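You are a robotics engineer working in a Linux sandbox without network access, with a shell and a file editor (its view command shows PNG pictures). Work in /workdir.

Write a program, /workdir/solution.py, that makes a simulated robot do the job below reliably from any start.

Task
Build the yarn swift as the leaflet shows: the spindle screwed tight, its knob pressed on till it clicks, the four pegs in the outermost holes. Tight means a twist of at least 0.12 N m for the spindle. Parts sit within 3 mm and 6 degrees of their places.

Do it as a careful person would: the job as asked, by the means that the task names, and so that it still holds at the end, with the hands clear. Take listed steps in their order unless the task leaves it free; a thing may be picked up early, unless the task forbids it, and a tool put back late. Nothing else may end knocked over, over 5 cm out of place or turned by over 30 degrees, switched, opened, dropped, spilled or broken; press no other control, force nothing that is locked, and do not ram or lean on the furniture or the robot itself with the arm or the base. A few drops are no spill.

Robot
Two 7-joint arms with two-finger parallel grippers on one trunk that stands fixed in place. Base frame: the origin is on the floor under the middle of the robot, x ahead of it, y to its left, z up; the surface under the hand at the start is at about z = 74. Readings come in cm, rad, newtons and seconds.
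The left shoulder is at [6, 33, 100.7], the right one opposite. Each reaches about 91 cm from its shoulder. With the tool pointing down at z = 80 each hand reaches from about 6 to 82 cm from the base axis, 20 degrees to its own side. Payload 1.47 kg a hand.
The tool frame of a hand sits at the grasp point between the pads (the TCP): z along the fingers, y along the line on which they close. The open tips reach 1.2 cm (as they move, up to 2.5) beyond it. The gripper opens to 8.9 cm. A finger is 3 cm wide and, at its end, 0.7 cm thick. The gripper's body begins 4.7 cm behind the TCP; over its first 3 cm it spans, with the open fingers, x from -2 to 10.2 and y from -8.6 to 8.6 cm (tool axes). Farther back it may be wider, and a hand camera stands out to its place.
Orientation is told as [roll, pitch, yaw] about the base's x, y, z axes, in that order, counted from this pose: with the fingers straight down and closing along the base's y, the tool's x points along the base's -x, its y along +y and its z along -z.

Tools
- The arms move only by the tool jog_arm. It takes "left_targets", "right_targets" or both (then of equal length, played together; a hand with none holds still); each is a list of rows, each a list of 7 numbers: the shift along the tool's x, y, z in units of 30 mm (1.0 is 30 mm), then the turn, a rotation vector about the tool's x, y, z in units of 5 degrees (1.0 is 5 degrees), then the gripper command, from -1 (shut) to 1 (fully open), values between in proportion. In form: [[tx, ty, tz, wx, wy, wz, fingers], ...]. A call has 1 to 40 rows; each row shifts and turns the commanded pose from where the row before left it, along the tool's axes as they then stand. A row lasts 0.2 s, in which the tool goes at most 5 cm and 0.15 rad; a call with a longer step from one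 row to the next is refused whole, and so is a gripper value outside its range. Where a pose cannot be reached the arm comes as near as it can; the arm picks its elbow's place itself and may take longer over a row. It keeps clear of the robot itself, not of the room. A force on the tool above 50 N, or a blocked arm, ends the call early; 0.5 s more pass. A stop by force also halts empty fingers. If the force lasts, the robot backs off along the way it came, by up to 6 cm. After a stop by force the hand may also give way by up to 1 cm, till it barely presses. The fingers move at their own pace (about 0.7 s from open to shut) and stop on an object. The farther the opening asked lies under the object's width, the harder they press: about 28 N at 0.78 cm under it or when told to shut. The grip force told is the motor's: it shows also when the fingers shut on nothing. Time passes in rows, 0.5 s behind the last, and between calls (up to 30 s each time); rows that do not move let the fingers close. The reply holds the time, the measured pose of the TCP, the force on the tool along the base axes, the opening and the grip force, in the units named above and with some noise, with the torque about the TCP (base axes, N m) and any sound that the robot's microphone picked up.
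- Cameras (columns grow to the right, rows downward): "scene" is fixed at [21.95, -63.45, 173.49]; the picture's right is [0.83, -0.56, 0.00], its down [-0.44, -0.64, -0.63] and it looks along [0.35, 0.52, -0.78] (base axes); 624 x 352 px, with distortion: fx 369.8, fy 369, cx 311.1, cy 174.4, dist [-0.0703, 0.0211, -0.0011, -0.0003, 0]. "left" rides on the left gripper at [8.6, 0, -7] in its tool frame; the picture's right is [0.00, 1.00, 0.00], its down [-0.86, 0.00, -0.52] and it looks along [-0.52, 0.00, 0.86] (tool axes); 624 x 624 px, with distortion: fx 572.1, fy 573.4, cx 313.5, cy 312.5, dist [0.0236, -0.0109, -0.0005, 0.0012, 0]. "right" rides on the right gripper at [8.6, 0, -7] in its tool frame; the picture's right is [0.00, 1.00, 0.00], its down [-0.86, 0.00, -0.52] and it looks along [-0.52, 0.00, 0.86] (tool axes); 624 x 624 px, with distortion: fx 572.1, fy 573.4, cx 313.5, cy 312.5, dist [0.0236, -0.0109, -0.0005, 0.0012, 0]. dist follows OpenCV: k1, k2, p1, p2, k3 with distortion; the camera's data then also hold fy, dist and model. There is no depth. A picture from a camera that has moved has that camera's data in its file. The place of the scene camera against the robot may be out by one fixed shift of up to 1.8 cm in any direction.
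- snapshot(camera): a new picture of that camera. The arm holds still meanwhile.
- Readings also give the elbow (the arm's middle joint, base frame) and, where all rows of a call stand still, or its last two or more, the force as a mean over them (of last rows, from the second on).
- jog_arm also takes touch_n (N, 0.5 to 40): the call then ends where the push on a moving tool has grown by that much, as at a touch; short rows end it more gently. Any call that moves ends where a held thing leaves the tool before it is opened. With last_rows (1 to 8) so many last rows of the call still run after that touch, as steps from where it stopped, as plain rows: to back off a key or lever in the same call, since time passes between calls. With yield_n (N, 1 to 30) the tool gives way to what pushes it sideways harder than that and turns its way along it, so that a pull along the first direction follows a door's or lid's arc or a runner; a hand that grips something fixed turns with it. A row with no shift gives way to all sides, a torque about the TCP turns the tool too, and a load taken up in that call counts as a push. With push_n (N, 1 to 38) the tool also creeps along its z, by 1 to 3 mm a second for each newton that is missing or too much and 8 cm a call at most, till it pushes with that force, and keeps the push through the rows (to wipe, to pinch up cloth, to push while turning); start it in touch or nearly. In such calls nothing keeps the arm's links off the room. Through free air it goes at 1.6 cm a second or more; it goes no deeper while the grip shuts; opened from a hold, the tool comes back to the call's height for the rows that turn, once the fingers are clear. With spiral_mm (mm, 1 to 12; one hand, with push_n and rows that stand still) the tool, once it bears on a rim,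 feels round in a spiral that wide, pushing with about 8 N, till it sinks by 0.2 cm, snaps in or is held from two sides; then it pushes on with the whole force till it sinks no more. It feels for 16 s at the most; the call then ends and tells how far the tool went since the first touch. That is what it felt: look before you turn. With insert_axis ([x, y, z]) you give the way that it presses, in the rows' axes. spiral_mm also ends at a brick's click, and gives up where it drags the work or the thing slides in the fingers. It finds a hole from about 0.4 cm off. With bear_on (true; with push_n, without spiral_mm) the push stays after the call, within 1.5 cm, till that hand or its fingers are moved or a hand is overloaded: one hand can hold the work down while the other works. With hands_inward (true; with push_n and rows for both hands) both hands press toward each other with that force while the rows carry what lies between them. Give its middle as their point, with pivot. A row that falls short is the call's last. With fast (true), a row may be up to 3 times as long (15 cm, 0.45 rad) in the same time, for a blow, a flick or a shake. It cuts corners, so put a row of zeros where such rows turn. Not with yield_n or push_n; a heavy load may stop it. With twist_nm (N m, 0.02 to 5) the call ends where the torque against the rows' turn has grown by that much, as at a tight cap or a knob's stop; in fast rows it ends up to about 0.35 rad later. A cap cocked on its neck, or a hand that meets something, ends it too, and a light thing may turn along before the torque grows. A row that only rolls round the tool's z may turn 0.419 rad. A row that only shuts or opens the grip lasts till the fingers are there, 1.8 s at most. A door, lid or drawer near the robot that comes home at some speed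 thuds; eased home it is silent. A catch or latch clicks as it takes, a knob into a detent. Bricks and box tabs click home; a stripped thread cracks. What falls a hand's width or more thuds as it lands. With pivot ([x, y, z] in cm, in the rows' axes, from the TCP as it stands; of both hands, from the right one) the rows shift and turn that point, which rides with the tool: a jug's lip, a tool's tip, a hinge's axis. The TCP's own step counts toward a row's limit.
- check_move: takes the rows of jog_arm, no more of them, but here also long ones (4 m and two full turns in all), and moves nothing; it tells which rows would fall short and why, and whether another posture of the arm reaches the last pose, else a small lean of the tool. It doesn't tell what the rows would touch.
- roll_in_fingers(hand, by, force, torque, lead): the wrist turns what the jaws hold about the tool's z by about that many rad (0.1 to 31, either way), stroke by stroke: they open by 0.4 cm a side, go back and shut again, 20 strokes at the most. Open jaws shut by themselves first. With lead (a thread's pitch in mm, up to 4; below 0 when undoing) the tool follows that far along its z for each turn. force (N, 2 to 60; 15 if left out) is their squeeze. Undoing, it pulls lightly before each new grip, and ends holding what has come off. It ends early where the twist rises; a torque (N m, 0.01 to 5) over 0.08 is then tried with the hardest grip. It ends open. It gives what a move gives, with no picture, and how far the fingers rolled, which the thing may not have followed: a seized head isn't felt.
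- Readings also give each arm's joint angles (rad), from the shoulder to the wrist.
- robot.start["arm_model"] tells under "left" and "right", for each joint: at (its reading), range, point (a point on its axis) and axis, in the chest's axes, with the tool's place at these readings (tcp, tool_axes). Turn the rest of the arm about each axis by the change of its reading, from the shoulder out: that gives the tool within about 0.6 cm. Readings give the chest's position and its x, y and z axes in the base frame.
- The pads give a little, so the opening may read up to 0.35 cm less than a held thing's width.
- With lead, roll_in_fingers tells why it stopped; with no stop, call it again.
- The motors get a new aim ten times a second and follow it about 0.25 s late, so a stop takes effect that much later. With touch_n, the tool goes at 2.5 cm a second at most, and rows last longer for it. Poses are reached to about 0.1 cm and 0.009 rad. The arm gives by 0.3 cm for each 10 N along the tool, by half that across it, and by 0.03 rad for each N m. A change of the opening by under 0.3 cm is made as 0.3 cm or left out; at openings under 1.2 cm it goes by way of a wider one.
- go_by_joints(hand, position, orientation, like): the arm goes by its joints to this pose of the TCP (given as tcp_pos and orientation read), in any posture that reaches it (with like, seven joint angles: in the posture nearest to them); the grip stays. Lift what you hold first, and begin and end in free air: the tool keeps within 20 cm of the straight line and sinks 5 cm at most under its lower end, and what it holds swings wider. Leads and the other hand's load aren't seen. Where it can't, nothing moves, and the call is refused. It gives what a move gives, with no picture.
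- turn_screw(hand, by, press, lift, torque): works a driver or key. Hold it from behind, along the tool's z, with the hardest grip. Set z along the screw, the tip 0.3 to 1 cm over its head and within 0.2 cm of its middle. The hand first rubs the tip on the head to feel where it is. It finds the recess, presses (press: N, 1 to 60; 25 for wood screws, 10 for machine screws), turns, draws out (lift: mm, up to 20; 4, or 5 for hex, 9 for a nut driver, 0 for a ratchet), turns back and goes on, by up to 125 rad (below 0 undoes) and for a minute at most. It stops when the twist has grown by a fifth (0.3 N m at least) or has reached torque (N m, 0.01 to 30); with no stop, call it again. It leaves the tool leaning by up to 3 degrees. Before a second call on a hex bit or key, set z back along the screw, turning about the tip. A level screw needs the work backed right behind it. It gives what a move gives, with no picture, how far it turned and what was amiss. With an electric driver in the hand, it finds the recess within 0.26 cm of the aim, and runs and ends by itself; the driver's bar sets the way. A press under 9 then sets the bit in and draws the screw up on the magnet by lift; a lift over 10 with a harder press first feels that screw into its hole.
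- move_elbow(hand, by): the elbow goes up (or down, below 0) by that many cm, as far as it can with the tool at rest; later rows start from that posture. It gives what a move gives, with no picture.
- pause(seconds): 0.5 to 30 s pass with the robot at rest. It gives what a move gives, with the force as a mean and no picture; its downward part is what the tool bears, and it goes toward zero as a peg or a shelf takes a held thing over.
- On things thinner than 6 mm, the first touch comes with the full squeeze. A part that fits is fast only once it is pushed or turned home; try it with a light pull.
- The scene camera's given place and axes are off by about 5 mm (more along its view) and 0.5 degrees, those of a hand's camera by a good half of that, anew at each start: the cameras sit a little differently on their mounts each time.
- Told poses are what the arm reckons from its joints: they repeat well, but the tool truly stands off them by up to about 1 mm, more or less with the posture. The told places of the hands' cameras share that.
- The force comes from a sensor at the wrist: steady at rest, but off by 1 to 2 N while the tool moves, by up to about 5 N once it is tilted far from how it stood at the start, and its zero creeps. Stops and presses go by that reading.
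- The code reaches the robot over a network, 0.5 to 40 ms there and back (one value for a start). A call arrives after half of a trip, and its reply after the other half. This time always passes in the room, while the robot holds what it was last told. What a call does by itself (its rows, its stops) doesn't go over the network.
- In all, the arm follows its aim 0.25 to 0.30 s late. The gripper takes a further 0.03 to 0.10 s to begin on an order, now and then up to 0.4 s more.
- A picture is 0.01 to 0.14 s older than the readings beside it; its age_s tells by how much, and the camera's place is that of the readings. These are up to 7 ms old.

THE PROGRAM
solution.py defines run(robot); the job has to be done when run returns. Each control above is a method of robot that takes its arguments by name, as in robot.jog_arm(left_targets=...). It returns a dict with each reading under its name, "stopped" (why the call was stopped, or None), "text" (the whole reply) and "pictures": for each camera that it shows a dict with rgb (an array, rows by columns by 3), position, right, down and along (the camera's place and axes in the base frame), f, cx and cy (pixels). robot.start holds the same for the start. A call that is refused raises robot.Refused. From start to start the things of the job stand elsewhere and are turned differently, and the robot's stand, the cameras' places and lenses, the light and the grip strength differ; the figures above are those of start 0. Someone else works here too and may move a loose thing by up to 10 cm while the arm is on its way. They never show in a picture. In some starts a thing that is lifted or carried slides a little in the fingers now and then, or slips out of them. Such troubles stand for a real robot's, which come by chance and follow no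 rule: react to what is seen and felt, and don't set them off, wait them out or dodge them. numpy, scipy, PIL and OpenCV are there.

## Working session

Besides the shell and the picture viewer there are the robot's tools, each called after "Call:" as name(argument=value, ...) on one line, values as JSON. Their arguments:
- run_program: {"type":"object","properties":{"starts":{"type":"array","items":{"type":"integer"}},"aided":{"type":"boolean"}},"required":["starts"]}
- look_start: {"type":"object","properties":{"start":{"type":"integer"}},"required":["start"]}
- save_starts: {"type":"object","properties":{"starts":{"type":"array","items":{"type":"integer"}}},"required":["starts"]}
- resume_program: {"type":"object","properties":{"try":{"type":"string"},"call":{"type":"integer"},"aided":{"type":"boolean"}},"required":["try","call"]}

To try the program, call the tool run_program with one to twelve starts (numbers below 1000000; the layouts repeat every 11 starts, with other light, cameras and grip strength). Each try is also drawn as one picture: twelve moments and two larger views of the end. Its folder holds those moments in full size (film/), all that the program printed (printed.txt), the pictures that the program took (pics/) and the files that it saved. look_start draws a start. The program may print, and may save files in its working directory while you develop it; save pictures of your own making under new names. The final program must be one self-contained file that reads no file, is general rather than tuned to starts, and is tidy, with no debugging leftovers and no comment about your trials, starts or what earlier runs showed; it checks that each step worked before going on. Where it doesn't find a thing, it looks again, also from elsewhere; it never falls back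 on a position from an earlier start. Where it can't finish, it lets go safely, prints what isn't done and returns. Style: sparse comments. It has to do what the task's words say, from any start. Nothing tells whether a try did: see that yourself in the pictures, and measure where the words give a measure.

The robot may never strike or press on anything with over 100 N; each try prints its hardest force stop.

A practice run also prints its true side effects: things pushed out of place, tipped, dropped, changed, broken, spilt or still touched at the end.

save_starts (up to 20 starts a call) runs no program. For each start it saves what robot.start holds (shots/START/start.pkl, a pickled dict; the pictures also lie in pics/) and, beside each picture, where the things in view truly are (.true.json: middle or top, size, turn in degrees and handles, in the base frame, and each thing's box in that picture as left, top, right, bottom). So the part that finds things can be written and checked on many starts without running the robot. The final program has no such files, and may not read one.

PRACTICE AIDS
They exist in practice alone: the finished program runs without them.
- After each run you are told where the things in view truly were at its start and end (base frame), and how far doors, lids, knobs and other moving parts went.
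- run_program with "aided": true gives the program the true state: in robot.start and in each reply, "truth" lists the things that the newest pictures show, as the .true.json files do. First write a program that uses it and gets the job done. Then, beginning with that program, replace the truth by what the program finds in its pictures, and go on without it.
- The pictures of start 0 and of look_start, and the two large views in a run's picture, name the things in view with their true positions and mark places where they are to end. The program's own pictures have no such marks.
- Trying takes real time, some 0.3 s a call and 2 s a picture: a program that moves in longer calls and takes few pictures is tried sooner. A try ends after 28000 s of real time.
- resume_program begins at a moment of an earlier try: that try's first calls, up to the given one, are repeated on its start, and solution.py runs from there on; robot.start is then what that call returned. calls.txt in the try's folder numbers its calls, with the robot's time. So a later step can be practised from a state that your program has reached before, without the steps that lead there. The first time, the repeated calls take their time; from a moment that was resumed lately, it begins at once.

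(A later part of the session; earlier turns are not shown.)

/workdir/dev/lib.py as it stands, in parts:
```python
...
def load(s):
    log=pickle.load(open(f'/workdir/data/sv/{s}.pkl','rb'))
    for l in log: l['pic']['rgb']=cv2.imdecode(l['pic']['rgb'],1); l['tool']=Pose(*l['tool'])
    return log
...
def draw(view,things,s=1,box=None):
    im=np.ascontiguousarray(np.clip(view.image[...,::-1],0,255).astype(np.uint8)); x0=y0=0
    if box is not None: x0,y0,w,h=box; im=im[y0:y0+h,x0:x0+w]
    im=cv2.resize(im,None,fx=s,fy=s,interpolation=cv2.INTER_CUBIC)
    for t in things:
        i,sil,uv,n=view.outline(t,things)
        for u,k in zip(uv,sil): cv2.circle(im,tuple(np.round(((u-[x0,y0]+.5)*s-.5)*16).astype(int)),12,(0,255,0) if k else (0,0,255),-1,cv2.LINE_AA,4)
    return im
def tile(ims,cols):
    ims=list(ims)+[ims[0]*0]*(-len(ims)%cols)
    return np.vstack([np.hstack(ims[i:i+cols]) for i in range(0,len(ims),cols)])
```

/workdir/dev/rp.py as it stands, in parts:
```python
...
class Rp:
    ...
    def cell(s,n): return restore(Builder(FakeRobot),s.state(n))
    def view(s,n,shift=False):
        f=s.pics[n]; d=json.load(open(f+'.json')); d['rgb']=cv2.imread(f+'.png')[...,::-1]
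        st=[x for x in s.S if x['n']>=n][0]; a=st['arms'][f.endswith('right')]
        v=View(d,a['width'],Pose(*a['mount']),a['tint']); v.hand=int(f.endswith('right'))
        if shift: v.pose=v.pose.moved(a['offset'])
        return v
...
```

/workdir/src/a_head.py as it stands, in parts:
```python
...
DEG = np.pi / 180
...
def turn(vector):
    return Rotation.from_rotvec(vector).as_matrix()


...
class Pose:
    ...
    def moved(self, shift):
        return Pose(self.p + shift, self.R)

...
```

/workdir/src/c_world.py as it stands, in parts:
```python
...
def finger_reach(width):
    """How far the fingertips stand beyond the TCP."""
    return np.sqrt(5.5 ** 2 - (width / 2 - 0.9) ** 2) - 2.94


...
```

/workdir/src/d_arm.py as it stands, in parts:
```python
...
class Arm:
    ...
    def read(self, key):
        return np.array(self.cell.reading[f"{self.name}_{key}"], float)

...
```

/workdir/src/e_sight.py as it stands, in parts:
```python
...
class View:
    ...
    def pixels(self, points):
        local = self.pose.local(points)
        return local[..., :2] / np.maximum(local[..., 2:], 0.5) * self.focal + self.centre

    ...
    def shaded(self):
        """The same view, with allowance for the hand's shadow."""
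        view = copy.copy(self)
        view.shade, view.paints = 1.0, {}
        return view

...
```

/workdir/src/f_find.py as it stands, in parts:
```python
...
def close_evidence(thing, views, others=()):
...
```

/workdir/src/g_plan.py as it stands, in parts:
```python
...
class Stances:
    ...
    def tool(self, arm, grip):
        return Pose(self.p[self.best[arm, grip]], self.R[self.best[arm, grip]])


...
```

```bash
cd /workdir; ls -la --time-style=full-iso runs/021_start22/solution.py runs/021_start22/log.txt runs/021_start23/log.txt runs/021_start23/pics | head -8; cut -c1-200 runs/021_start22/log.txt | tail -n +15 | grep -v "no place to put" | head -300
```

```text
-rw-r--r-- 1 agent agent  23768 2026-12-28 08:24:31.768181842 +0000 runs/021_start22/log.txt
-rw-r--r-- 1 agent agent 105720 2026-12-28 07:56:15.960423815 +0000 runs/021_start22/solution.py
-rw-r--r-- 1 agent agent   6894 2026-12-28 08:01:49.120753649 +0000 runs/021_start23/log.txt

runs/021_start23/pics:
total 17168
drwxr-xr-x 2 agent agent   4096 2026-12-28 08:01:01.436819353 +0000 .
drwxr-xr-x 4 agent agent   4096 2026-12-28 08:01:59.920124823 +0000 ..
#39 104s BRING cross foot [64.66 30.73 76.1 ] 1
#39 105s   plan cross foot 0.5 left w3.6 c0.0 lean0u yaw-100 -> foot goal
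#44 137s   inspect left 2 offset [-0.01  0.2   0.01] cross foot q0.83 at [64.63 30.79 76.11] |err [0.03 0.19 0.01] tilt 0.2/0 dyaw 0.1 
#44 137s   plan cross foot -1.0 left w3.6 c0.0 lean0d yaw-100 -> foot goal
#48 151s   taken w 3.6 grip 27.5
#49 154s      jog_arm left 26 {} row 4 : the held thing left the tool p [63.91 26.88 86.49] F [-0.5 -0.1 -0.2] T [0.01, -0.08, -0.01] w 0.0 
#49 154s   LOSE cross foot [64.54 30.81 84.94]
#49 154s TROUBLE in inspect : the cross foot left the fingers
#55 167s   FOUND cross foot [64.61 30.44 76.1 ] tilt 0 q0.86
#55 168s   plan cross foot 0.6 left w3.6 c0.0 lean0u yaw76 -> foot goal
#59 178s   inspect left 2 offset [0.01 0.13 0.01] cross foot q0.86 at [64.61 30.43 76.11] |err [0.01 0.13 0.01] tilt 0.1/0 dyaw 0.2 
#59 178s   plan cross foot -0.9 left w3.6 c0.0 lean0u yaw76 -> foot goal
#64 193s   taken w 3.6 grip 27.5
#66 205s    truth cross foot [65.1, 5.0, 87.3] tilt 1
#66 205s   hold cross foot mid [ 0.01 -0.01  0.  ] origin [ 0.01 -0.01  0.  ] rot [ 0.   0.  -0.1] q0.72  |err [ 0.02 -0.07  0.06] tilt 0.7/1 dyaw 0.2
#68 209s    truth cross foot [65.0, -2.9, 79.5] tilt 0
#68 209s   hold cross foot mid [ 0.01  0.   -0.  ] origin [ 0.01 -0.   -0.  ] rot [ 0.   0.1 -0. ] q0.73  |err [ 0.07 -0.06 -0.03] tilt 0.1/0 dyaw 0.3
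#68 210s   inspect left 2 offset [0.03 0.2  0.  ] foot |err [0.05 0.24 0.01] tilt 0.1/0 dyaw -0.1 
#68 210s   insert lean0d yaw180 told seat [61.26 -2.94 77.54]
#70 219s      jog_arm left 15 {'touch_n': 3}  p [61.21 -2.98 77.55] F [-0.1 -0.4  1. ] T [0.1, 0.14, 0.0] w 3.6 
#70 219s   inserted off [-0.05 -0.04  0.01]
#74 224s    truth cross foot [65.0, -3.0, 76.1] tilt 0
#74 224s   inspect left 1 offset [0.02 0.25 0.  ] cross foot q0.89 at [65.03 -2.8  76.1 ] |err [ 0.03  0.2  -0.  ] tilt 0.1/0 dyaw -0.2 
#74 224s TIGHTEN
#74 224s BRING spindle [71.08 10.52 76.19] 1
#74 229s   plan spindle 8.0 left w3.0 c0.6 lean7u yaw161 -> board via
#78 238s   inspect left 2 offset [0.06 0.1  0.01] spindle q0.69 at [71.07 10.51 76.2 ] |err [-0.03  0.11 -0.  ] tilt 103.1/103 
#78 238s   plan spindle 6.5 left w3.0 c0.6 lean7u yaw161 -> board via
#83 249s   taken w 2.96 grip 28.3
#85 256s    truth spindle [43.1, 3.4, 87.3] tilt 103
#85 257s   hold spindle mid [-0.01 -0.   -0.02] origin [-0.02 -0.01  0.03] rot [-0.   0.8  0.1] q0.54  |err [-0.08  0.05 -0.01] tilt 102.0/103
#87 262s    truth spindle [38.1, -3.1, 76.4] tilt 103
#87 263s   hold spindle mid [-0.    0.   -0.01] origin [-0.02 -0.    0.04] rot [0.  0.8 0. ] q0.57  |err [-0.07  0.05  0.01] tilt 101.3/103
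#87 263s   inspect left 2 offset [0.01 0.16 0.  ] foot |err [0.05 0.04 0.01] tilt 0.1/0 dyaw -0.2 
#87 263s   insert lean5u yaw135 told seat [37.13 -2.06 76.77]
#92 272s      jog_arm left 4 {'touch_n': 3} row 4 : TOUCH p [37.1  -2.04 76.83] F [-0.5 -0.6 -0.3] T [0.09, -0.07, 0.0] w 2.96 
#92 272s   inserted off [-0.03  0.02  0.06]
#96 277s    truth spindle [38.4, -2.8, 75.2] tilt 103
#96 278s   inspect left 1 offset [-0.01  0.04  0.  ] spindle q0.41 at [38.25 -2.77 75.29] |err [-0.15  0.03  0.09] tilt 103.4/103 
#96 278s   plan spindle 3.9 right w1.4 c1.5 lean53u yaw-44 -> foot goal
#101 295s   inspect right 2 offset [-0.05 -0.04  0.  ] spindle q0.57 at [38.28 -2.74 75.28] |err [-0.12  0.06  0.08] tilt 103.4/103 
#101 295s   plan spindle 2.4 right w1.4 c1.5 lean53u yaw-47 -> foot goal
#107 305s   taken w 1.36 grip 28.6
#110 326s    truth spindle [59.1, -11.2, 89.7] tilt 1
#110 326s   hold spindle mid [ 0.   -0.01 -0.  ] origin [ 0.01 -0.03 -0.01] rot [ 0.2  0.2 -0.3] q0.43  |err [-0.06  0.01 -0.14] tilt 0.8/1
#112 332s    truth spindle [65.0, -2.8, 82.3] tilt 1
#112 332s   hold spindle mid [ 0.   -0.01  0.  ] origin [ 0.   -0.02  0.  ] rot [ 0.2  0.  -0.1] q0.38  |err [ 0.01  0.02 -0.16] tilt 0.6/1
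#112 333s   inspect right 2 offset [-0.05  0.08  0.01] foot |err [-0.07  0.19  0.01] tilt 0.1/0 dyaw -0.4 
#112 333s   insert lean50d yaw104 told seat [65.57 -5.07 82.32]
#117 346s      jog_arm right 11 {'touch_n': 3} row 8 : TOUCH p [65.62 -5.03 83.4 ] F [0.1 0.2 0.7] T [-0.07, -0.02, 0.01] w 1.36 
#121 356s      jog_arm right 11 {'touch_n': 3} row 8 : TOUCH p [65.73 -4.95 83.38] F [-0.1  0.5  1.1] T [-0.08, -0.01, 0.01] w 1.36 
#127 370s      jog_arm right 11 {'touch_n': 3} row 8 : TOUCH p [65.48 -4.99 83.4 ] F [0.  0.3 0.7] T [-0.04, -0.02, 0.0] w 1.36 
#133 384s      jog_arm right 11 {'touch_n': 3}  p [65.64 -5.27 82.13] F [-0.2  0.7 -0.5] T [-0.15, -0.05, -0.02] w 1.36 
#133 384s   inserted off [ 0.07 -0.2  -0.19]
#137 390s    truth spindle [65.0, -3.0, 79.9] tilt 0
#137 390s   inspect right 1 offset [-0.05  0.15  0.02] spindle q0.55 at [64.93 -2.77 79.88] |err [-0.07  0.23 -0.02] tilt 0.0/0 
#141 403s   inspect right 2 offset [0.04 0.14 0.01] spindle q0.67 at [65.04 -2.87 79.88] |err [ 0.04  0.13 -0.02] tilt 0.5/0 
#146 430s      jog_arm right 18 {'push_n': 7, 'twist_nm': 0.09}  p [65.07 -3.01 80.18] F [-4.6 -3.   7.4] T [-0.06, 0.1, 0.02] w 3.01 
#151 459s      jog_arm right 18 {'push_n': 7, 'twist_nm': 0.09}  p [65.06 -2.99 80.17] F [-4.1 -1.6  7.6] T [-0.07, 0.1, 0.02] w 3.01 
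#156 488s      jog_arm right 18 {'push_n': 7, 'twist_nm': 0.09}  p [65.06 -3.07 80.11] F [-3.9 -2.1  6.1] T [-0.09, 0.1, 0.01] w 3.01 
#164 521s      jog_arm right 18 {'push_n': 7, 'twist_nm': 0.09}  p [65.06 -3.14 80.07] F [-2.9 -1.9  6.7] T [-0.08, 0.1, 0.02] w 3.01 
#170 551s      jog_arm right 18 {'push_n': 7, 'twist_nm': 0.09}  p [65.06 -3.13 80.17] F [-2.6 -1.6  6.2] T [-0.1, 0.08, 0.02] w 3.01 
#175 601s      jog_arm right 39 {'push_n': 7, 'twist_nm': 0.09}  p [65.08 -3.05 80.13] F [-3.4 -1.9  7.7] T [-0.08, 0.11, 0.01] w 3.01 
#181 646s      jog_arm right 39 {'push_n': 7, 'twist_nm': 0.09}  p [65.04 -3.12 80.19] F [-3.1 -2.2  7.5] T [-0.07, 0.14, 0.01] w 3.01 
#189 689s      jog_arm right 39 {'push_n': 7, 'twist_nm': 0.09} row 24 : the torque grew by the amount asked; the  p [65.16 -2.97 80.27] F [-1.2 -0.5  0.8] T [0.0, -0.11, -0.11] w 3.01 
#193 716s      jog_arm right 40 {'push_n': 7, 'twist_nm': 0.19} row 12 : the torque grew by the amount asked; the  p [65.08 -2.96 80.25] F [-0.4  0.2  0.5] T [-0.02, -0.14, -0.05] w 2.91 
#200 731s   inspect right 2 offset [-0.01  0.11 -0.  ] spindle q0.68 at [65.12 -2.83 79.16] |err [ 0.02  0.17 -0.04] tilt 1.1/0 
#200 731s BRING washer [ 62.82 -19.06  75.78] 1
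#200 732s   plan washer 0.1 right w4.1 c0.0 lean5d yaw-104 -> spindle goal
#204 740s   inspect right 2 offset [ 0.02  0.06 -0.  ] washer q0.83 at [ 62.82 -19.03  75.78] |err [ 0.02  0.07 -0.02] tilt 14.2/15 
#204 740s   plan washer -1.4 right w4.1 c0.0 lean5d yaw-105 -> spindle goal
#208 752s   taken w 4.03 grip 27.4
#210 758s    truth glide washer [68.8, -10.0, 86.3] tilt 0
#210 758s   hold washer mid [-0.02 -0.   -0.01] origin [-0.02 -0.   -0.01] rot [ 0.  -0.5  0. ] q0.66  |err [0.02 0.07 0.03] tilt 0.6/0
#212 762s    truth glide washer [65.1, -3.0, 84.4] tilt 0
#212 763s   hold washer mid [-0.01  0.    0.  ] origin [-0.01  0.    0.  ] rot [-0.  -0.1 -0. ] q0.65  |err [-0.01  0.08  0.07] tilt 0.6/0
#212 763s   inspect right 2 offset [ 0.02  0.02 -0.  ] foot |err [-0.02  0.09  0.01] tilt 0.1/0 dyaw 0.2 
#212 763s   insert lean11u yaw-150 told seat [64.7  -3.13 81.16]
#217 778s      jog_arm right 23 {'touch_n': 3} row 12 : TOUCH p [64.71 -3.14 84.39] F [-0.1 -0.1  0.3] T [0.0, -0.01, 0.0] w 4.03 
#218 872s      jog_arm right 3 {'push_n': 4}  p [64.26 -3.14 81.05] F [ 1.7 -2.1  4.9] T [-0.01, 0.04, 0.0] w 4.0 
#218 872s   inserted off [-0.44 -0.01 -0.11]
#222 880s    truth glide washer [64.6, -2.9, 78.9] tilt 0
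#222 880s   inspect right 1 offset [0.03 0.   0.  ] washer q0.50 at [64.72 -2.75 79.3 ] |err [0.12 0.15 0.4 ] tilt 0.3/0 
#222 881s   plan washer 0.1 left w4.1 c0.0 lean10u yaw150 -> spindle goal
#227 897s   inspect left 2 offset [-0.02  0.16 -0.  ] washer q0.80 at [64.65 -2.83 78.99] |err [0.05 0.07 0.09] tilt 0.3/0 
#227 898s   plan washer -1.4 left w4.1 c0.0 lean10u yaw150 -> spindle goal
#232 914s   taken w 4.16 grip 27.6
#234 918s    truth glide washer [68.4, 4.1, 86.3] tilt 1
#234 919s   hold washer mid [ 0.01 -0.    0.01] origin [ 0.01 -0.    0.01] rot [ 0.   0.2 -0. ] q0.63  |err [ 0.03 -0.08  0.12] tilt 0.6/1
#236 923s   hold washer mid [0.   0.   0.01] origin [0.01 0.   0.01] rot [-0.   0.5 -0. ] q0.66  |err [ 0.05 -0.09  0.08] tilt 0.7/0
#236 923s   inspect left 2 offset [ 0.    0.15 -0.  ] foot |err [0.05 0.02 0.01] tilt 0.1/0 dyaw 0.3 
#236 924s   insert lean9u yaw150 told seat [64.35 -2.86 81.18]
#238 935s      jog_arm left 23 {'touch_n': 3}  p [64.35 -2.87 81.15] F [-1.5  0.1  1.6] T [0.05, -0.13, 0.03] w 4.16 
#238 935s   inserted off [-0.   -0.01 -0.03]
#242 941s   inspect left 1 offset [-0.02  0.17 -0.  ] washer q0.74 at [64.67 -2.91 79.  ] |err [0.07 0.09 0.1 ] tilt 0.2/0 
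#242 941s BRING blue arm [52.52 19.64 75.76] 1
#242 942s   plan blue arm 0.1 left w3.0 c0.0 lean0u yaw90 -> spindle goal
#246 949s   inspect left 2 offset [-0.03  0.1  -0.  ] blue arm q0.84 at [52.53 19.6  75.79] |err [ 0.03  0.1  -0.01] tilt 0.1/0 dyaw 0.1 
#246 949s   plan blue arm -1.4 left w3.0 c0.0 lean0u yaw90 -> spindle goal
#250 961s   taken w 3.01 grip 27.4
#252 971s    truth blue swift arm [58.9, -8.5, 87.0] tilt 0
#252 972s   hold blue arm mid [0.   0.   0.02] origin [0.   0.   0.02] rot [-0.1  0.  -0. ] q0.65  |err [ 0.06 -0.02 -0.06] tilt 0.4/0 dyaw 0.3
#254 977s    truth blue swift arm [64.7, -2.9, 84.9] tilt 0
#254 978s   hold blue arm mid [-0.   -0.    0.01] origin [-0.   -0.    0.01] rot [-0. -0.  0.] q0.61  |err [-0.02 -0.04 -0.06] tilt 0.2/0 dyaw 0.3
#254 978s   inspect left 2 offset [-0.02  0.16 -0.  ] foot |err [0.03 0.05 0.01] tilt 0.1/0 dyaw 0.3 
#254 978s   insert lean0u yaw134 told seat [62.18 -0.48 82.17]
#257 992s      jog_arm left 20 {'touch_n': 3}  p [62.23 -0.48 82.02] F [-0.6 -0.3 -1.1] T [0.05, -0.09, 0.02] w 3.01 
#257 992s   inserted off [ 0.05 -0.   -0.15]
#261 998s    truth blue swift arm [64.7, -3.0, 80.2] tilt 0
#261 998s   inspect left 1 offset [0.   0.16 0.  ] blue arm q0.83 at [64.66 -2.82 80.21] |err [-0.04  0.18  0.01] tilt 0.4/0 dyaw 0.4 
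#261 998s BRING white arm [ 52.01 -22.94  75.77] 1
#261 998s   plan white arm 0.7 right w3.0 c0.0 lean0d yaw72 -> blue arm goal
#266 1012s   inspect right 2 offset [-0.03  0.04 -0.01] white arm q0.78 at [ 52.02 -22.92  75.8 ] |err [ 0.02  0.18 -0.  ] tilt 0.0/0 dyaw 0.1 
#266 1012s   plan white arm -0.8 right w3.0 c0.0 lean0d yaw72 -> blue arm goal
#270 1025s   taken w 3.01 grip 27.8
#273 1044s    truth white swift arm [59.2, 3.0, 86.9] tilt 0
#273 1045s   hold white arm mid [0.01 0.   0.02] origin [0.01 0.   0.02] rot [ 0.1 -0.2 -0. ] q0.63  |err [-0.12 -0.   -0.03] tilt 0.3/0 dyaw -0.3
#275 1050s    truth white swift arm [64.7, -2.8, 84.9] tilt 0
#275 1051s   hold white arm mid [ 0. -0.  0.] origin [ 0. -0.  0.] rot [-0.  0. -0.] q0.64  |err [-0.07 -0.06 -0.03] tilt 0.3/0 dyaw -0.3
#275 1051s   inspect right 2 offset [0.01 0.04 0.  ] foot |err [0.02 0.02 0.01] tilt 0.1/0 dyaw 0.1 
#275 1051s   insert lean0u yaw-136 told seat [62.07 -5.33 82.1 ]
#280 1069s      jog_arm right 20 {'touch_n': 3} row 15 : TOUCH p [62.06 -5.34 83.68] F [-0.2 -0.4  0.2] T [-0.06, 0.03, -0.01] w 3.01 
#281 1088s      jog_arm right 3 {'push_n': 4} row 3 : it sank and bears again, or is held from t p [62.03 -5.37 82.01] F [0.2 0.1 0.8] T [-0.03, 0.0, 0.0] w 3.01 
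#281 1088s   inserted off [-0.04 -0.04 -0.09]
#285 1095s    truth white swift arm [64.6, -2.9, 80.2] tilt 0
#285 1095s   inspect right 1 offset [-0.02 -0.05 -0.  ] white arm q0.79 at [64.57 -2.92 80.26] |err [-0.03 -0.02  0.06] tilt 0.7/0 dyaw -0.4 
#285 1095s BRING hub disc [ 68.73 -31.24  75.31] 1
#285 1096s   plan hub disc 0.9 right w3.4 c0.8 lean10u yaw-150 -> spindle goal
#289 1103s   inspect right 2 offset [0.05 0.06 0.01] hub disc q0.79 at [ 68.74 -31.25  75.29] |err [ 0.04  0.15 -0.01] tilt 0.3/0 
#289 1103s   plan hub disc -0.6 right w3.4 c0.8 lean10u yaw-150 -> spindle goal
#296 1116s   taken w 3.33 grip 27.6
#298 1125s    truth hub disc [68.3, -9.8, 86.3] tilt 0
#298 1126s   hold hub disc mid [-0. -0. -0.] origin [-0. -0. -0.] rot [ 0. -0.  0.] q0.57  |err [ 0.    0.02 -0.02] tilt 0.2/0
#300 1131s    truth hub disc [64.5, -2.8, 84.4] tilt 0
#300 1131s   hold hub disc mid [-0.   -0.    0.01] origin [ 0.   -0.    0.01] rot [0.  0.2 0. ] q0.51  |err [-0.05  0.06 -0.07] tilt 0.2/0
#300 1132s   inspect right 2 offset [0.02 0.02 0.  ] foot |err [0.02 0.02 0.01] tilt 0.1/0 dyaw 0.1 
#300 1132s   insert lean10u yaw-150 told seat [64.99 -2.66 84.15]
#302 1141s      jog_arm right 13 {'touch_n': 3}  p [65.02 -2.68 84.01] F [ 0.  -0.2  1.1] T [-0.02, -0.01, 0.0] w 3.33 
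#302 1141s   inserted off [ 0.03 -0.02 -0.14]
#306 1146s    truth hub disc [64.6, -2.9, 81.5] tilt 0
#306 1147s   inspect right 1 offset [ 0.01 -0.07  0.  ] hub disc q0.67 at [64.62 -2.92 81.59] |err [ 0.02 -0.02  0.09] tilt 0.1/0 
#306 1147s PRESS
#306 1147s BRING knob [ 62.48 -48.55  75.19] 1
#306 1152s   plan knob 9.0 right w2.7 c0.5 lean11d yaw-101 -> blue arm via
#310 1166s   inspect right 2 offset [0.02 0.05 0.01] knob q0.72 at [ 62.46 -48.57  75.21] |err [-0.04  0.13  0.01] tilt 138.4/143 
#310 1166s   plan knob 7.0 right w2.7 c0.5 lean18d yaw-105 -> blue arm via
#314 1175s   taken w 2.75 grip 28.1
#316 1188s    truth spindle knob [61.9, -3.5, 87.2] tilt 84
#316 1188s   hold knob mid [-0.01  0.    0.  ] origin [-0.01  0.   -0.  ] rot [-0.  -0.1 -0. ] q0.66  |err [-0.01  0.04  0.11] tilt 80.0/84
#318 1192s    truth spindle knob [58.3, 4.1, 83.5] tilt 84
#318 1193s   hold knob mid [-0.02  0.   -0.01] origin [-0.02  0.   -0.01] rot [-0.  -0.2 -0. ] q0.65  |err [-0.03  0.01 -0.02] tilt 80.2/84
#318 1193s   inspect right 2 offset [ 0.02 -0.02 -0.  ] foot |err [0.02 0.02 0.01] tilt 0.1/0 dyaw 0.1 
#318 1193s   aim shift [-0.03  0.    0.  ]
#318 1193s   insert lean40u yaw-136 told seat [57.57  3.55 84.44]
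#321 1201s      jog_arm right 4 {'touch_n': 3}  p [57.58  3.53 84.29] F [-0.1  0.   0.7] T [-0.03, 0.01, -0.01] w 2.75 
#321 1201s   inserted off [ 0.01 -0.02 -0.15]
#325 1206s    truth spindle knob [58.2, 4.1, 82.4] tilt 84
#325 1207s   inspect right 1 offset [-0.03 -0.05  0.  ] knob q0.68 at [58.16  4.12 82.52] |err [-0.04  0.02  0.12] tilt 84.8/84 
#325 1207s   plan knob 4.9 left w2.7 c0.5 lean10d yaw-135 -> board via
#330 1223s   inspect left 2 offset [-0.14 -0.02 -0.  ] knob q0.76 at [58.23  3.99 82.58] |err [ 0.03 -0.11  0.18] tilt 54.9/84 
#330 1223s   plan knob 3.4 left w2.7 c0.0 lean10d yaw-178 -> board via
#334 1231s   inspect left 2 offset [-0.06  0.06 -0.  ] knob q0.74 at [58.13  4.16 82.6 ] |err [-0.07  0.06  0.2 ] tilt 55.6/84 
#334 1231s   plan knob 3.5 left w2.7 c0.0 lean11u yaw91 -> board via
#338 1241s   inspect left 2 offset [0.04 0.07 0.01] knob q0.73 at [58.31  4.17 82.51] |err [0.11 0.07 0.11] tilt 84.2/84 
#338 1241s   plan knob 4.9 left w2.7 c0.5 lean9d yaw-132 -> board via
#342 1252s   inspect left 2 offset [-0.03 -0.05  0.01] knob q0.77 at [58.31  4.08 82.5 ] |err [ 0.11 -0.02  0.1 ] tilt 78.4/84 
#342 1252s   plan knob 4.6 left w2.7 c0.5 lean18d yaw-142 -> board via
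#346 1260s   inspect left 2 offset [-0.07 -0.04  0.01] knob q0.70 at [58.32  4.07 82.39] |err [ 0.12 -0.03 -0.01] tilt 107.9/84 
#346 1260s TROUBLE in take : the knob does not keep still
#346 1266s   plan knob 7.3 left w2.7 c0.0 lean18d yaw-148 -> white arm via
#350 1279s   inspect left 2 offset [-0.06  0.01  0.01] knob q0.76 at [58.37  4.02 82.51] |err [ 0.17 -0.08  0.11] tilt 76.3/84 
#350 1279s   plan knob 4.8 left w2.7 c0.5 lean1d yaw-173 -> board via
#354 1287s   inspect left 2 offset [-0.03  0.04  0.  ] knob q0.76 at [58.36  3.97 82.48] |err [ 0.16 -0.13  0.08] tilt 81.5/84 
#354 1287s   plan knob 3.3 left w2.7 c0.5 lean6d yaw180 -> board via
#358 1299s   taken w 2.75 grip 27.9
#360 1307s    truth spindle knob [41.6, -14.9, 87.0] tilt 53
#360 1307s   hold knob mid [-0.01 -0.   -0.  ] origin [-0.01 -0.   -0.  ] rot [ 0.  -0.1  0. ] q0.70  |err [ 0.18 -0.12  0.07] tilt 25.0/53
#362 1312s    truth spindle knob [42.4, -2.7, 76.4] tilt 53
#362 1313s   hold knob mid [-0.01 -0.   -0.  ] origin [-0.01 -0.   -0.  ] rot [ 0.  -0.1  0. ] q0.63  |err [ 0.19 -0.21  0.11] tilt 25.0/53
#362 1313s   inspect left 2 offset [-0.04  0.   -0.  ] foot |err [ 0.04 -0.05  0.01] tilt 0.1/0 dyaw 0.6 
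#362 1313s   insert lean50u yaw-135 told seat [41.85 -3.6  77.12]
#365 1320s      jog_arm left 4 {'touch_n': 3} row 4 : TOUCH p [41.97 -3.59 77.26] F [-1.1  1.4  0.1] T [-0.13, -0.12, -0.18] w 2.72 
#365 1320s   inserted off [0.12 0.01 0.14]
#369 1325s    truth spindle knob [42.7, -1.9, 75.3] tilt 81
#369 1326s   LOSE knob [42.68 -2.83 75.62]
#369 1326s   FOUND knob [42.68 -2.02 75.43] tilt 81 q0.76
#369 1326s   inspect left 1 offset [ 0.01 -0.01 -0.  ] knob q0.76 at [42.68 -2.02 75.43] |err [-0.02 -0.12  0.13] tilt 81.1/81 
#369 1327s   plan knob 4.8 right w2.7 c0.5 lean6d yaw-66 -> board via
#374 1344s   inspect right 2 offset [ 0.05 -0.13  0.  ] knob q0.72 at [42.86 -2.03 75.54] |err [ 0.16 -0.13  0.24] tilt 51.9/81 
#374 1344s   plan knob 3.3 right w2.7 c0.0 lean22d yaw-114 -> board via
#378 1352s   inspect right 2 offset [ 0.05 -0.1   0.  ] knob q0.60 at [42.66 -1.99 75.54] |err [-0.04 -0.09  0.24] tilt 52.6/81 
#378 1352s   plan knob 3.4 left w2.7 c0.0 lean8u yaw144 -> board via
#383 1369s   inspect left 2 offset [-0.01  0.06  0.  ] knob q0.72 at [42.69 -1.89 75.43] |err [-0.01  0.01  0.13] tilt 80.6/81 
#383 1369s   plan knob 4.6 right w2.7 c0.5 lean21d yaw-67 -> board via
#388 1387s   inspect right 2 offset [ 0.1  -0.08  0.01] knob q0.63 at [42.88 -1.96 75.53] |err [ 0.18 -0.06  0.23] tilt 55.4/81 
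#388 1387s   plan knob 3.4 right w2.7 c0.0 lean25d yaw-115 -> board via
#392 1395s   inspect right 2 offset [ 0.03 -0.11  0.  ] knob q0.55 at [42.98 -2.06 75.54] |err [ 0.28 -0.16  0.24] tilt 51.0/81 
#392 1395s TROUBLE in take : the knob does not keep still
#392 1401s   plan knob 3.5 left w2.7 c0.0 lean6d yaw-157 -> board via
#397 1421s   inspect left 2 offset [-0.03  0.01  0.01] knob q0.79 at [42.69 -1.94 75.42] |err [-0.01 -0.04  0.12] tilt 80.9/81 
#397 1421s   plan knob 4.8 right w2.7 c0.5 lean6d yaw-66 -> board via
#402 1439s   inspect right 2 offset [ 0.08 -0.12  0.  ] knob q0.62 at [43.08 -2.37 75.15] |err [ 0.38 -0.47 -0.15] tilt 0.0/81 
#402 1439s   plan knob -0.6 right w2.7 c0.5 lean0u yaw-60 -> spindle goal
#407 1449s   taken w 2.75 grip 28.0
#410 1464s    truth spindle knob [59.3, -8.8, 87.4] tilt 82
#410 1464s   hold knob mid [ 0.31 -0.   -0.48] origin [ 0.31 -0.   -0.48] rot [-0.   0.2  0. ] q0.44  |err [-0.11  0.18  0.28] tilt 0.4/82
#412 1468s    truth spindle knob [65.0, -3.3, 85.3] tilt 82
#412 1468s   hold knob mid [ 0. -0.  0.] origin [ 0. -0.  0.] rot [-0.  0.  0.] q0.46  |err [-0.17  0.2   0.29] tilt 0.3/82
#412 1469s   inspect right 2 offset [-0.09 -0.    0.  ] foot |err [-0.04  0.03  0.01] tilt 0.1/0 dyaw 0.2 
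#412 1469s   insert lean0d yaw135 told seat [65.06 -3.29 84.72]
#417 1491s      jog_arm right 9 {'touch_n': 3} row 5 : TOUCH p [65.11 -3.28 85.77] F [-0.2 -0.1  0.1] T [0.02, -0.03, 0.02] w 2.72 
#422 1501s      jog_arm right 11 {'touch_n': 3} row 6 : TOUCH p [65.23 -3.18 85.68] F [-0.5  0.3  1.1] T [-0.03, -0.08, 0.0] w 2.72 
#425 1509s      jog_arm right 10 {'touch_n': 3} row 6 : TOUCH p [64.93 -3.2  85.71] F [-0.5  0.2  0.8] T [-0.04, -0.06, -0.01] w 2.72 
#431 1523s      jog_arm right 10 {'touch_n': 3} row 7 : TOUCH p [65.13 -3.47 85.66] F [-0.2  0.4  0.5] T [-0.03, -0.07, -0.01] w 2.69 
#432 1525s   NOT IN off [ 0.05 -0.23  1.36]
#434 1530s    truth spindle knob [62.7, -10.6, 87.2] tilt 79
#434 1530s   hold knob mid [-0.2  -0.   -0.28] origin [-0.2  -0.   -0.28] rot [-0.   0.3  0. ] q0.69  |err [-0.34  0.22  0.2 ] tilt 0.4/79
#436 1535s   hold knob mid [-0.    0.    0.01] origin [-0.    0.    0.01] rot [ 0.   0.1 -0. ] q0.62  |err [-0.26  0.18  0.2 ] tilt 0.7/79
#436 1535s   inspect right 2 offset [-0.09  0.02  0.  ] foot |err [-0.02  0.05  0.01] tilt 0.1/0 dyaw 0.1 
#436 1535s   insert lean0d yaw165 told seat [65.46 -3.08 84.44]
#441 1560s      jog_arm right 8 {'touch_n': 3} row 3 : TOUCH p [65.46 -3.09 85.55] F [-0.2  0.6  1.1] T [-0.05, -0.09, -0.01] w 2.64 
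#447 1575s      jog_arm right 11 {'touch_n': 3} row 6 : TOUCH p [65.55 -2.97 85.53] F [-0.8 -0.1  0.5] T [-0.01, -0.09, 0.0] w 2.64 
#453 1589s      jog_arm right 11 {'touch_n': 3} row 6 : TOUCH p [65.34 -2.97 85.54] F [-0.3  0.1  0.7] T [-0.03, -0.02, 0.0] w 2.64 
#457 1599s      jog_arm right 11 {'touch_n': 3} row 6 : TOUCH p [65.48 -3.27 85.55] F [-0.4  0.2  0.4] T [-0.03, -0.08, 0.0] w 2.64 
#460 1609s      jog_arm right 11 {'touch_n': 3} row 7 : TOUCH p [65.43 -2.8  85.55] F [-0.5  0.3  0.5] T [-0.05, -0.08, 0.0] w 2.64 
#466 1624s      jog_arm right 11 {'touch_n': 3} row 6 : TOUCH p [65.32 -3.23 85.54] F [-0.4  0.5  0.7] T [-0.06, -0.09, -0.01] w 2.64 
#470 1635s      jog_arm right 11 {'touch_n': 3} row 6 : TOUCH p [65.64 -3.16 85.51] F [-0.3  0.3  0.4] T [-0.03, -0.09, -0.01] w 2.59 
#471 1638s   NOT IN off [ 0.18 -0.07  1.44]
#473 1644s   hold knob mid [ 0.01 -0.   -0.18] origin [ 0.01 -0.   -0.18] rot [-0.   0.2  0. ] q0.52  |err [-0.21  0.3   0.26] tilt 0.4/80
#475 1649s   hold knob mid [0.   0.   0.02] origin [0.01 0.   0.02] rot [ 0.   0.2 -0. ] q0.54  |err [-0.22  0.22  0.18] tilt 0.5/80
#475 1650s   inspect right 2 offset [-0.08 -0.    0.  ] foot |err [-0.02  0.03  0.01] tilt 0.1/0 dyaw 0.1 
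#475 1650s TROUBLE in leave : there is no room to set the knob down
#475 1655s TROUBLE in bring : a step failed time and again
#476 1681s      jog_arm right 40 {'touch_n': 3} row 3 : TOUCH p [65.17 -3.43 85.53] F [-0.3  0.1  0.6] T [-0.02, -0.06, 0.0] w 2.59 
#479 1695s END pics 109 cpu 133
```

```bash
cd /workdir && cut -c1-200 runs/021_start23/log.txt | tail -n +15 | head -60
```

```text
#39 101s BRING cross foot [62.44 25.08 76.07] 1
#39 102s   plan cross foot 0.6 left w3.6 c0.0 lean0u yaw-90 -> foot goal
#44 134s   inspect left 2 offset [-0.06  0.01  0.01] cross foot q0.87 at [62.43 25.11 76.1 ] |err [-0.07  0.11 -0.  ] tilt 0.1/0 dyaw 0.1 
#44 135s   plan cross foot -0.9 left w3.6 c0.0 lean0u yaw-90 -> foot goal
#47 149s   taken w 3.6 grip 28.0
#49 160s    truth cross foot [65.1, 5.0, 87.3] tilt 0
#49 160s   hold cross foot mid [ 0.01  0.01 -0.01] origin [ 0.01  0.01 -0.01] rot [0.  0.1 0.1] q0.72  |err [-0.01  0.03  0.01] tilt 0.4/0 dyaw -0.1
#51 165s    truth cross foot [64.9, -3.1, 79.5] tilt 0
#51 165s   hold cross foot mid [ 0. -0. -0.] origin [ 0. -0. -0.] rot [ 0.  0. -0.] q0.73  |err [ 0.04  0.1  -0.  ] tilt 0.1/0 dyaw 0.4
#51 165s   inspect left 2 offset [-0.04  0.04  0.  ] foot |err [-0.05  0.16 -0.01] tilt 0.3/0 dyaw 0.0 
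#51 165s   insert lean0d yaw-180 told seat [61.18 -2.88 77.5 ]
#56 186s      jog_arm left 15 {'touch_n': 3} row 15 : TOUCH p [61.16 -2.85 77.47] F [-0.6  0.3 -0.1] T [-0.02, -0.07, 0.02] w 3.6 
#56 186s   inserted off [-0.02  0.03 -0.03]
#60 191s    truth cross foot [65.0, -2.9, 76.1] tilt 0
#60 192s   inspect left 1 offset [-0.02  0.01 -0.  ] cross foot q0.89 at [64.95 -2.79 76.11] |err [-0.05  0.11  0.01] tilt 0.1/0 dyaw 0.3 
#60 192s TIGHTEN
#60 192s BRING spindle [71.48  6.77 76.2 ] 1
#60 196s   plan spindle 8.2 left w3.0 c0.9 lean16d yaw-131 -> board via
#64 208s   inspect left 2 offset [-0.07 -0.03 -0.  ] spindle q0.60 at [71.41  6.74 76.19] |err [0.01 0.14 0.09] tilt 103.5/103 
#64 208s   plan spindle 6.7 left w3.0 c0.9 lean16d yaw-130 -> board via
#70 221s   taken w 3.0 grip 28.1
#72 231s    truth spindle [48.9, 2.0, 87.1] tilt 103
#72 232s   hold spindle mid [ 0. -0.  0.] origin [0.01 0.01 0.01] rot [ 0.  -0.1  0.1] q0.46  |err [ 0.09 -0.    0.15] tilt 103.1/103
#74 237s    truth spindle [42.5, -2.8, 76.2] tilt 103
#74 238s   hold spindle mid [0.23 0.   0.24] origin [-0.24  0.   -0.65] rot [ 0. 15.  0.] q0.64  |err [ 0.15 -0.15 -0.18] tilt 118.1/103
#74 238s   inspect left 2 offset [-0.05 -0.02  0.  ] foot |err [-0.08  0.04 -0.01] tilt 0.3/0 dyaw -0.1 
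#76 244s    truth spindle [39.2, -10.9, 87.6] tilt 87
#76 245s   hold spindle mid [-0.01  0.   -0.02] origin [-0.01  0.02 -0.02] rot [ 0.1 -0.   0.1] q0.63  |err [ 0.14 -0.17 -0.19] tilt 103.0/87
#78 251s   hold spindle mid [-0.   -0.   -0.01] origin [ 0.    0.01 -0.  ] rot [ 0.1 -0.1  0.1] q0.64  |err [ 0.18 -0.1  -0.18] tilt 102.7/87
#78 251s   inspect left 2 offset [-0.08  0.    0.  ] foot |err [-0.08  0.04 -0.01] tilt 0.3/0 dyaw -0.1 
#78 251s   insert lean22d yaw135 told seat [43.75 -4.11 77.29]
#82 260s      jog_arm left 4 {'touch_n': 3} row 4 : TOUCH p [43.75 -4.11 77.35] F [-0.2  0.3  0. ] T [-0.01, -0.01, 0.02] w 3.0 
#82 260s   inserted off [-0.    0.    0.06]
#86 265s    truth spindle [41.9, -2.5, 75.3] tilt 103
#86 265s   LOSE spindle [42.43 -2.89 75.38]
#86 266s   inspect left 1 offset [-0.06  0.17  0.  ] spindle q0.22 at [42.43 -2.89 75.38] |err [ 0.53 -0.39  0.08] tilt 103.0/103 LOST ['spindle']
#93 288s   FOUND spindle [41.83 -2.47 75.3 ] tilt 104 q0.60
#93 288s   plan spindle 3.9 right w1.4 c1.5 lean54u yaw133 -> foot goal
#94 295s TROUBLE in inspect : the right arm fell short of its way
#94 296s   plan spindle 3.9 right w1.4 c1.5 lean54u yaw133 -> foot goal
#95 297s TROUBLE in inspect : the right arm fell short of its way
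#95 298s   plan spindle 3.9 right w1.4 c1.5 lean54u yaw133 -> foot goal
#96 299s TROUBLE in inspect : the right arm fell short of its way
#96 300s   plan spindle 3.9 right w1.4 c1.5 lean54u yaw133 -> foot goal
#97 301s TROUBLE in inspect : the right arm fell short of its way
#97 302s   plan spindle 3.9 right w1.4 c1.5 lean54u yaw133 -> foot goal
#98 303s TROUBLE in inspect : the right arm fell short of its way
#98 303s   plan spindle 3.9 right w1.4 c1.5 lean54u yaw133 -> foot goal
#99 305s TROUBLE in inspect : the right arm fell short of its way
#99 305s   plan spindle 3.9 right w1.4 c1.5 lean54u yaw133 -> foot goal
#100 307s TROUBLE in inspect : the right arm fell short of its way
#100 307s   plan spindle 3.9 right w1.4 c1.5 lean54u yaw133 -> foot goal
#101 309s TROUBLE in inspect : the right arm fell short of its way
#101 309s   plan spindle 3.9 right w1.4 c1.5 lean54u yaw133 -> foot goal
#102 311s TROUBLE in inspect : the right arm fell short of its way
#102 311s   plan spindle 3.9 right w1.4 c1.5 lean54u yaw133 -> foot goal
#103 313s TROUBLE in inspect : the right arm fell short of its way
#103 313s   plan spindle 3.9 right w1.4 c1.5 lean54u yaw133 -> foot goal
#104 314s TROUBLE in inspect : the right arm fell short of its way
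#104 315s   plan spindle 3.9 right w1.4 c1.5 lean54u yaw133 -> foot goal
```

```bash
cd /workdir && cat > dev/t15.py <<'E'
exec(open('/workdir/dev/rp.py').read())
ims=[]
for d,n,m,hm in(('runs/021_start23',72,74,None),('runs/021_start23',64,64,None),('runs/021_start22',112,112,None),('runs/021_start22',87,87,None),('runs/021_start22',96,96,None),('runs/021_start22',101,101,None)):
    R=Rp(d); c=R.cell(m); v=R.view(n,True); a=c.arms[v.hand]; t=c.parts[12]
    if a.held:
        if n==72:
            h=a.hold; pads=Pose([0,0,finger_reach(3)-.7]); a.hold=Pose(h.p-[-.24,0,-.65],turn(-Y*15*DEG)@h.R)
        t.pose=v.tool.moved(a.offset)@a.hold
    uv=v.pixels(t.middle); b=np.clip(uv-[155,155],0,624-310).astype(int)
    w=copy.copy(v); w.image=255*(v.image/255)**.6
    ims.append(draw(w,[t],2,(*b,310,310))); print(close_evidence(t,[v.shaded()]))
cv2.imwrite('v/a.png',tile(ims,3))
E
OMP_NUM_THREADS=1 python3 dev/t15.py; python3 - <<'E'
import pickle,numpy as np
for s in range(11,22):
    K=pickle.load(open(f'/workdir/data/sv/k{s}.pkl','rb'))
    print(s%11,[(k,int(np.degrees(np.arccos(R[2,2])))) for k,p,R,l in K if l and R[2,2]<.98])
E
```

```text
[ 61.01 100.75  71.7   82.  ]
[103.73 148.   118.15 125.  ]
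[106.77 174.    79.99 125.  ]
[105.41 141.   104.88 129.  ]
[ 88.48 182.   115.57 128.  ]
[127.26 176.   111.81 125.  ]
0 [('washer', 13), ('knob', 146), ('spindle', 103)]
1 [('peg', 89), ('spindle', 103)]
2 [('peg', 91), ('spindle', 103)]
3 [('peg', 91), ('knob', 124), ('spindle', 103)]
4 [('spindle', 103)]
5 [('peg', 91), ('hub disc', 12), ('spindle', 103)]
6 [('peg', 87), ('spindle', 103)]
7 [('washer', 13), ('spindle', 103)]
8 [('peg', 74), ('spindle', 103)]
9 [('hub disc', 29), ('spindle', 103)]
10 [('spindle', 103)]
```

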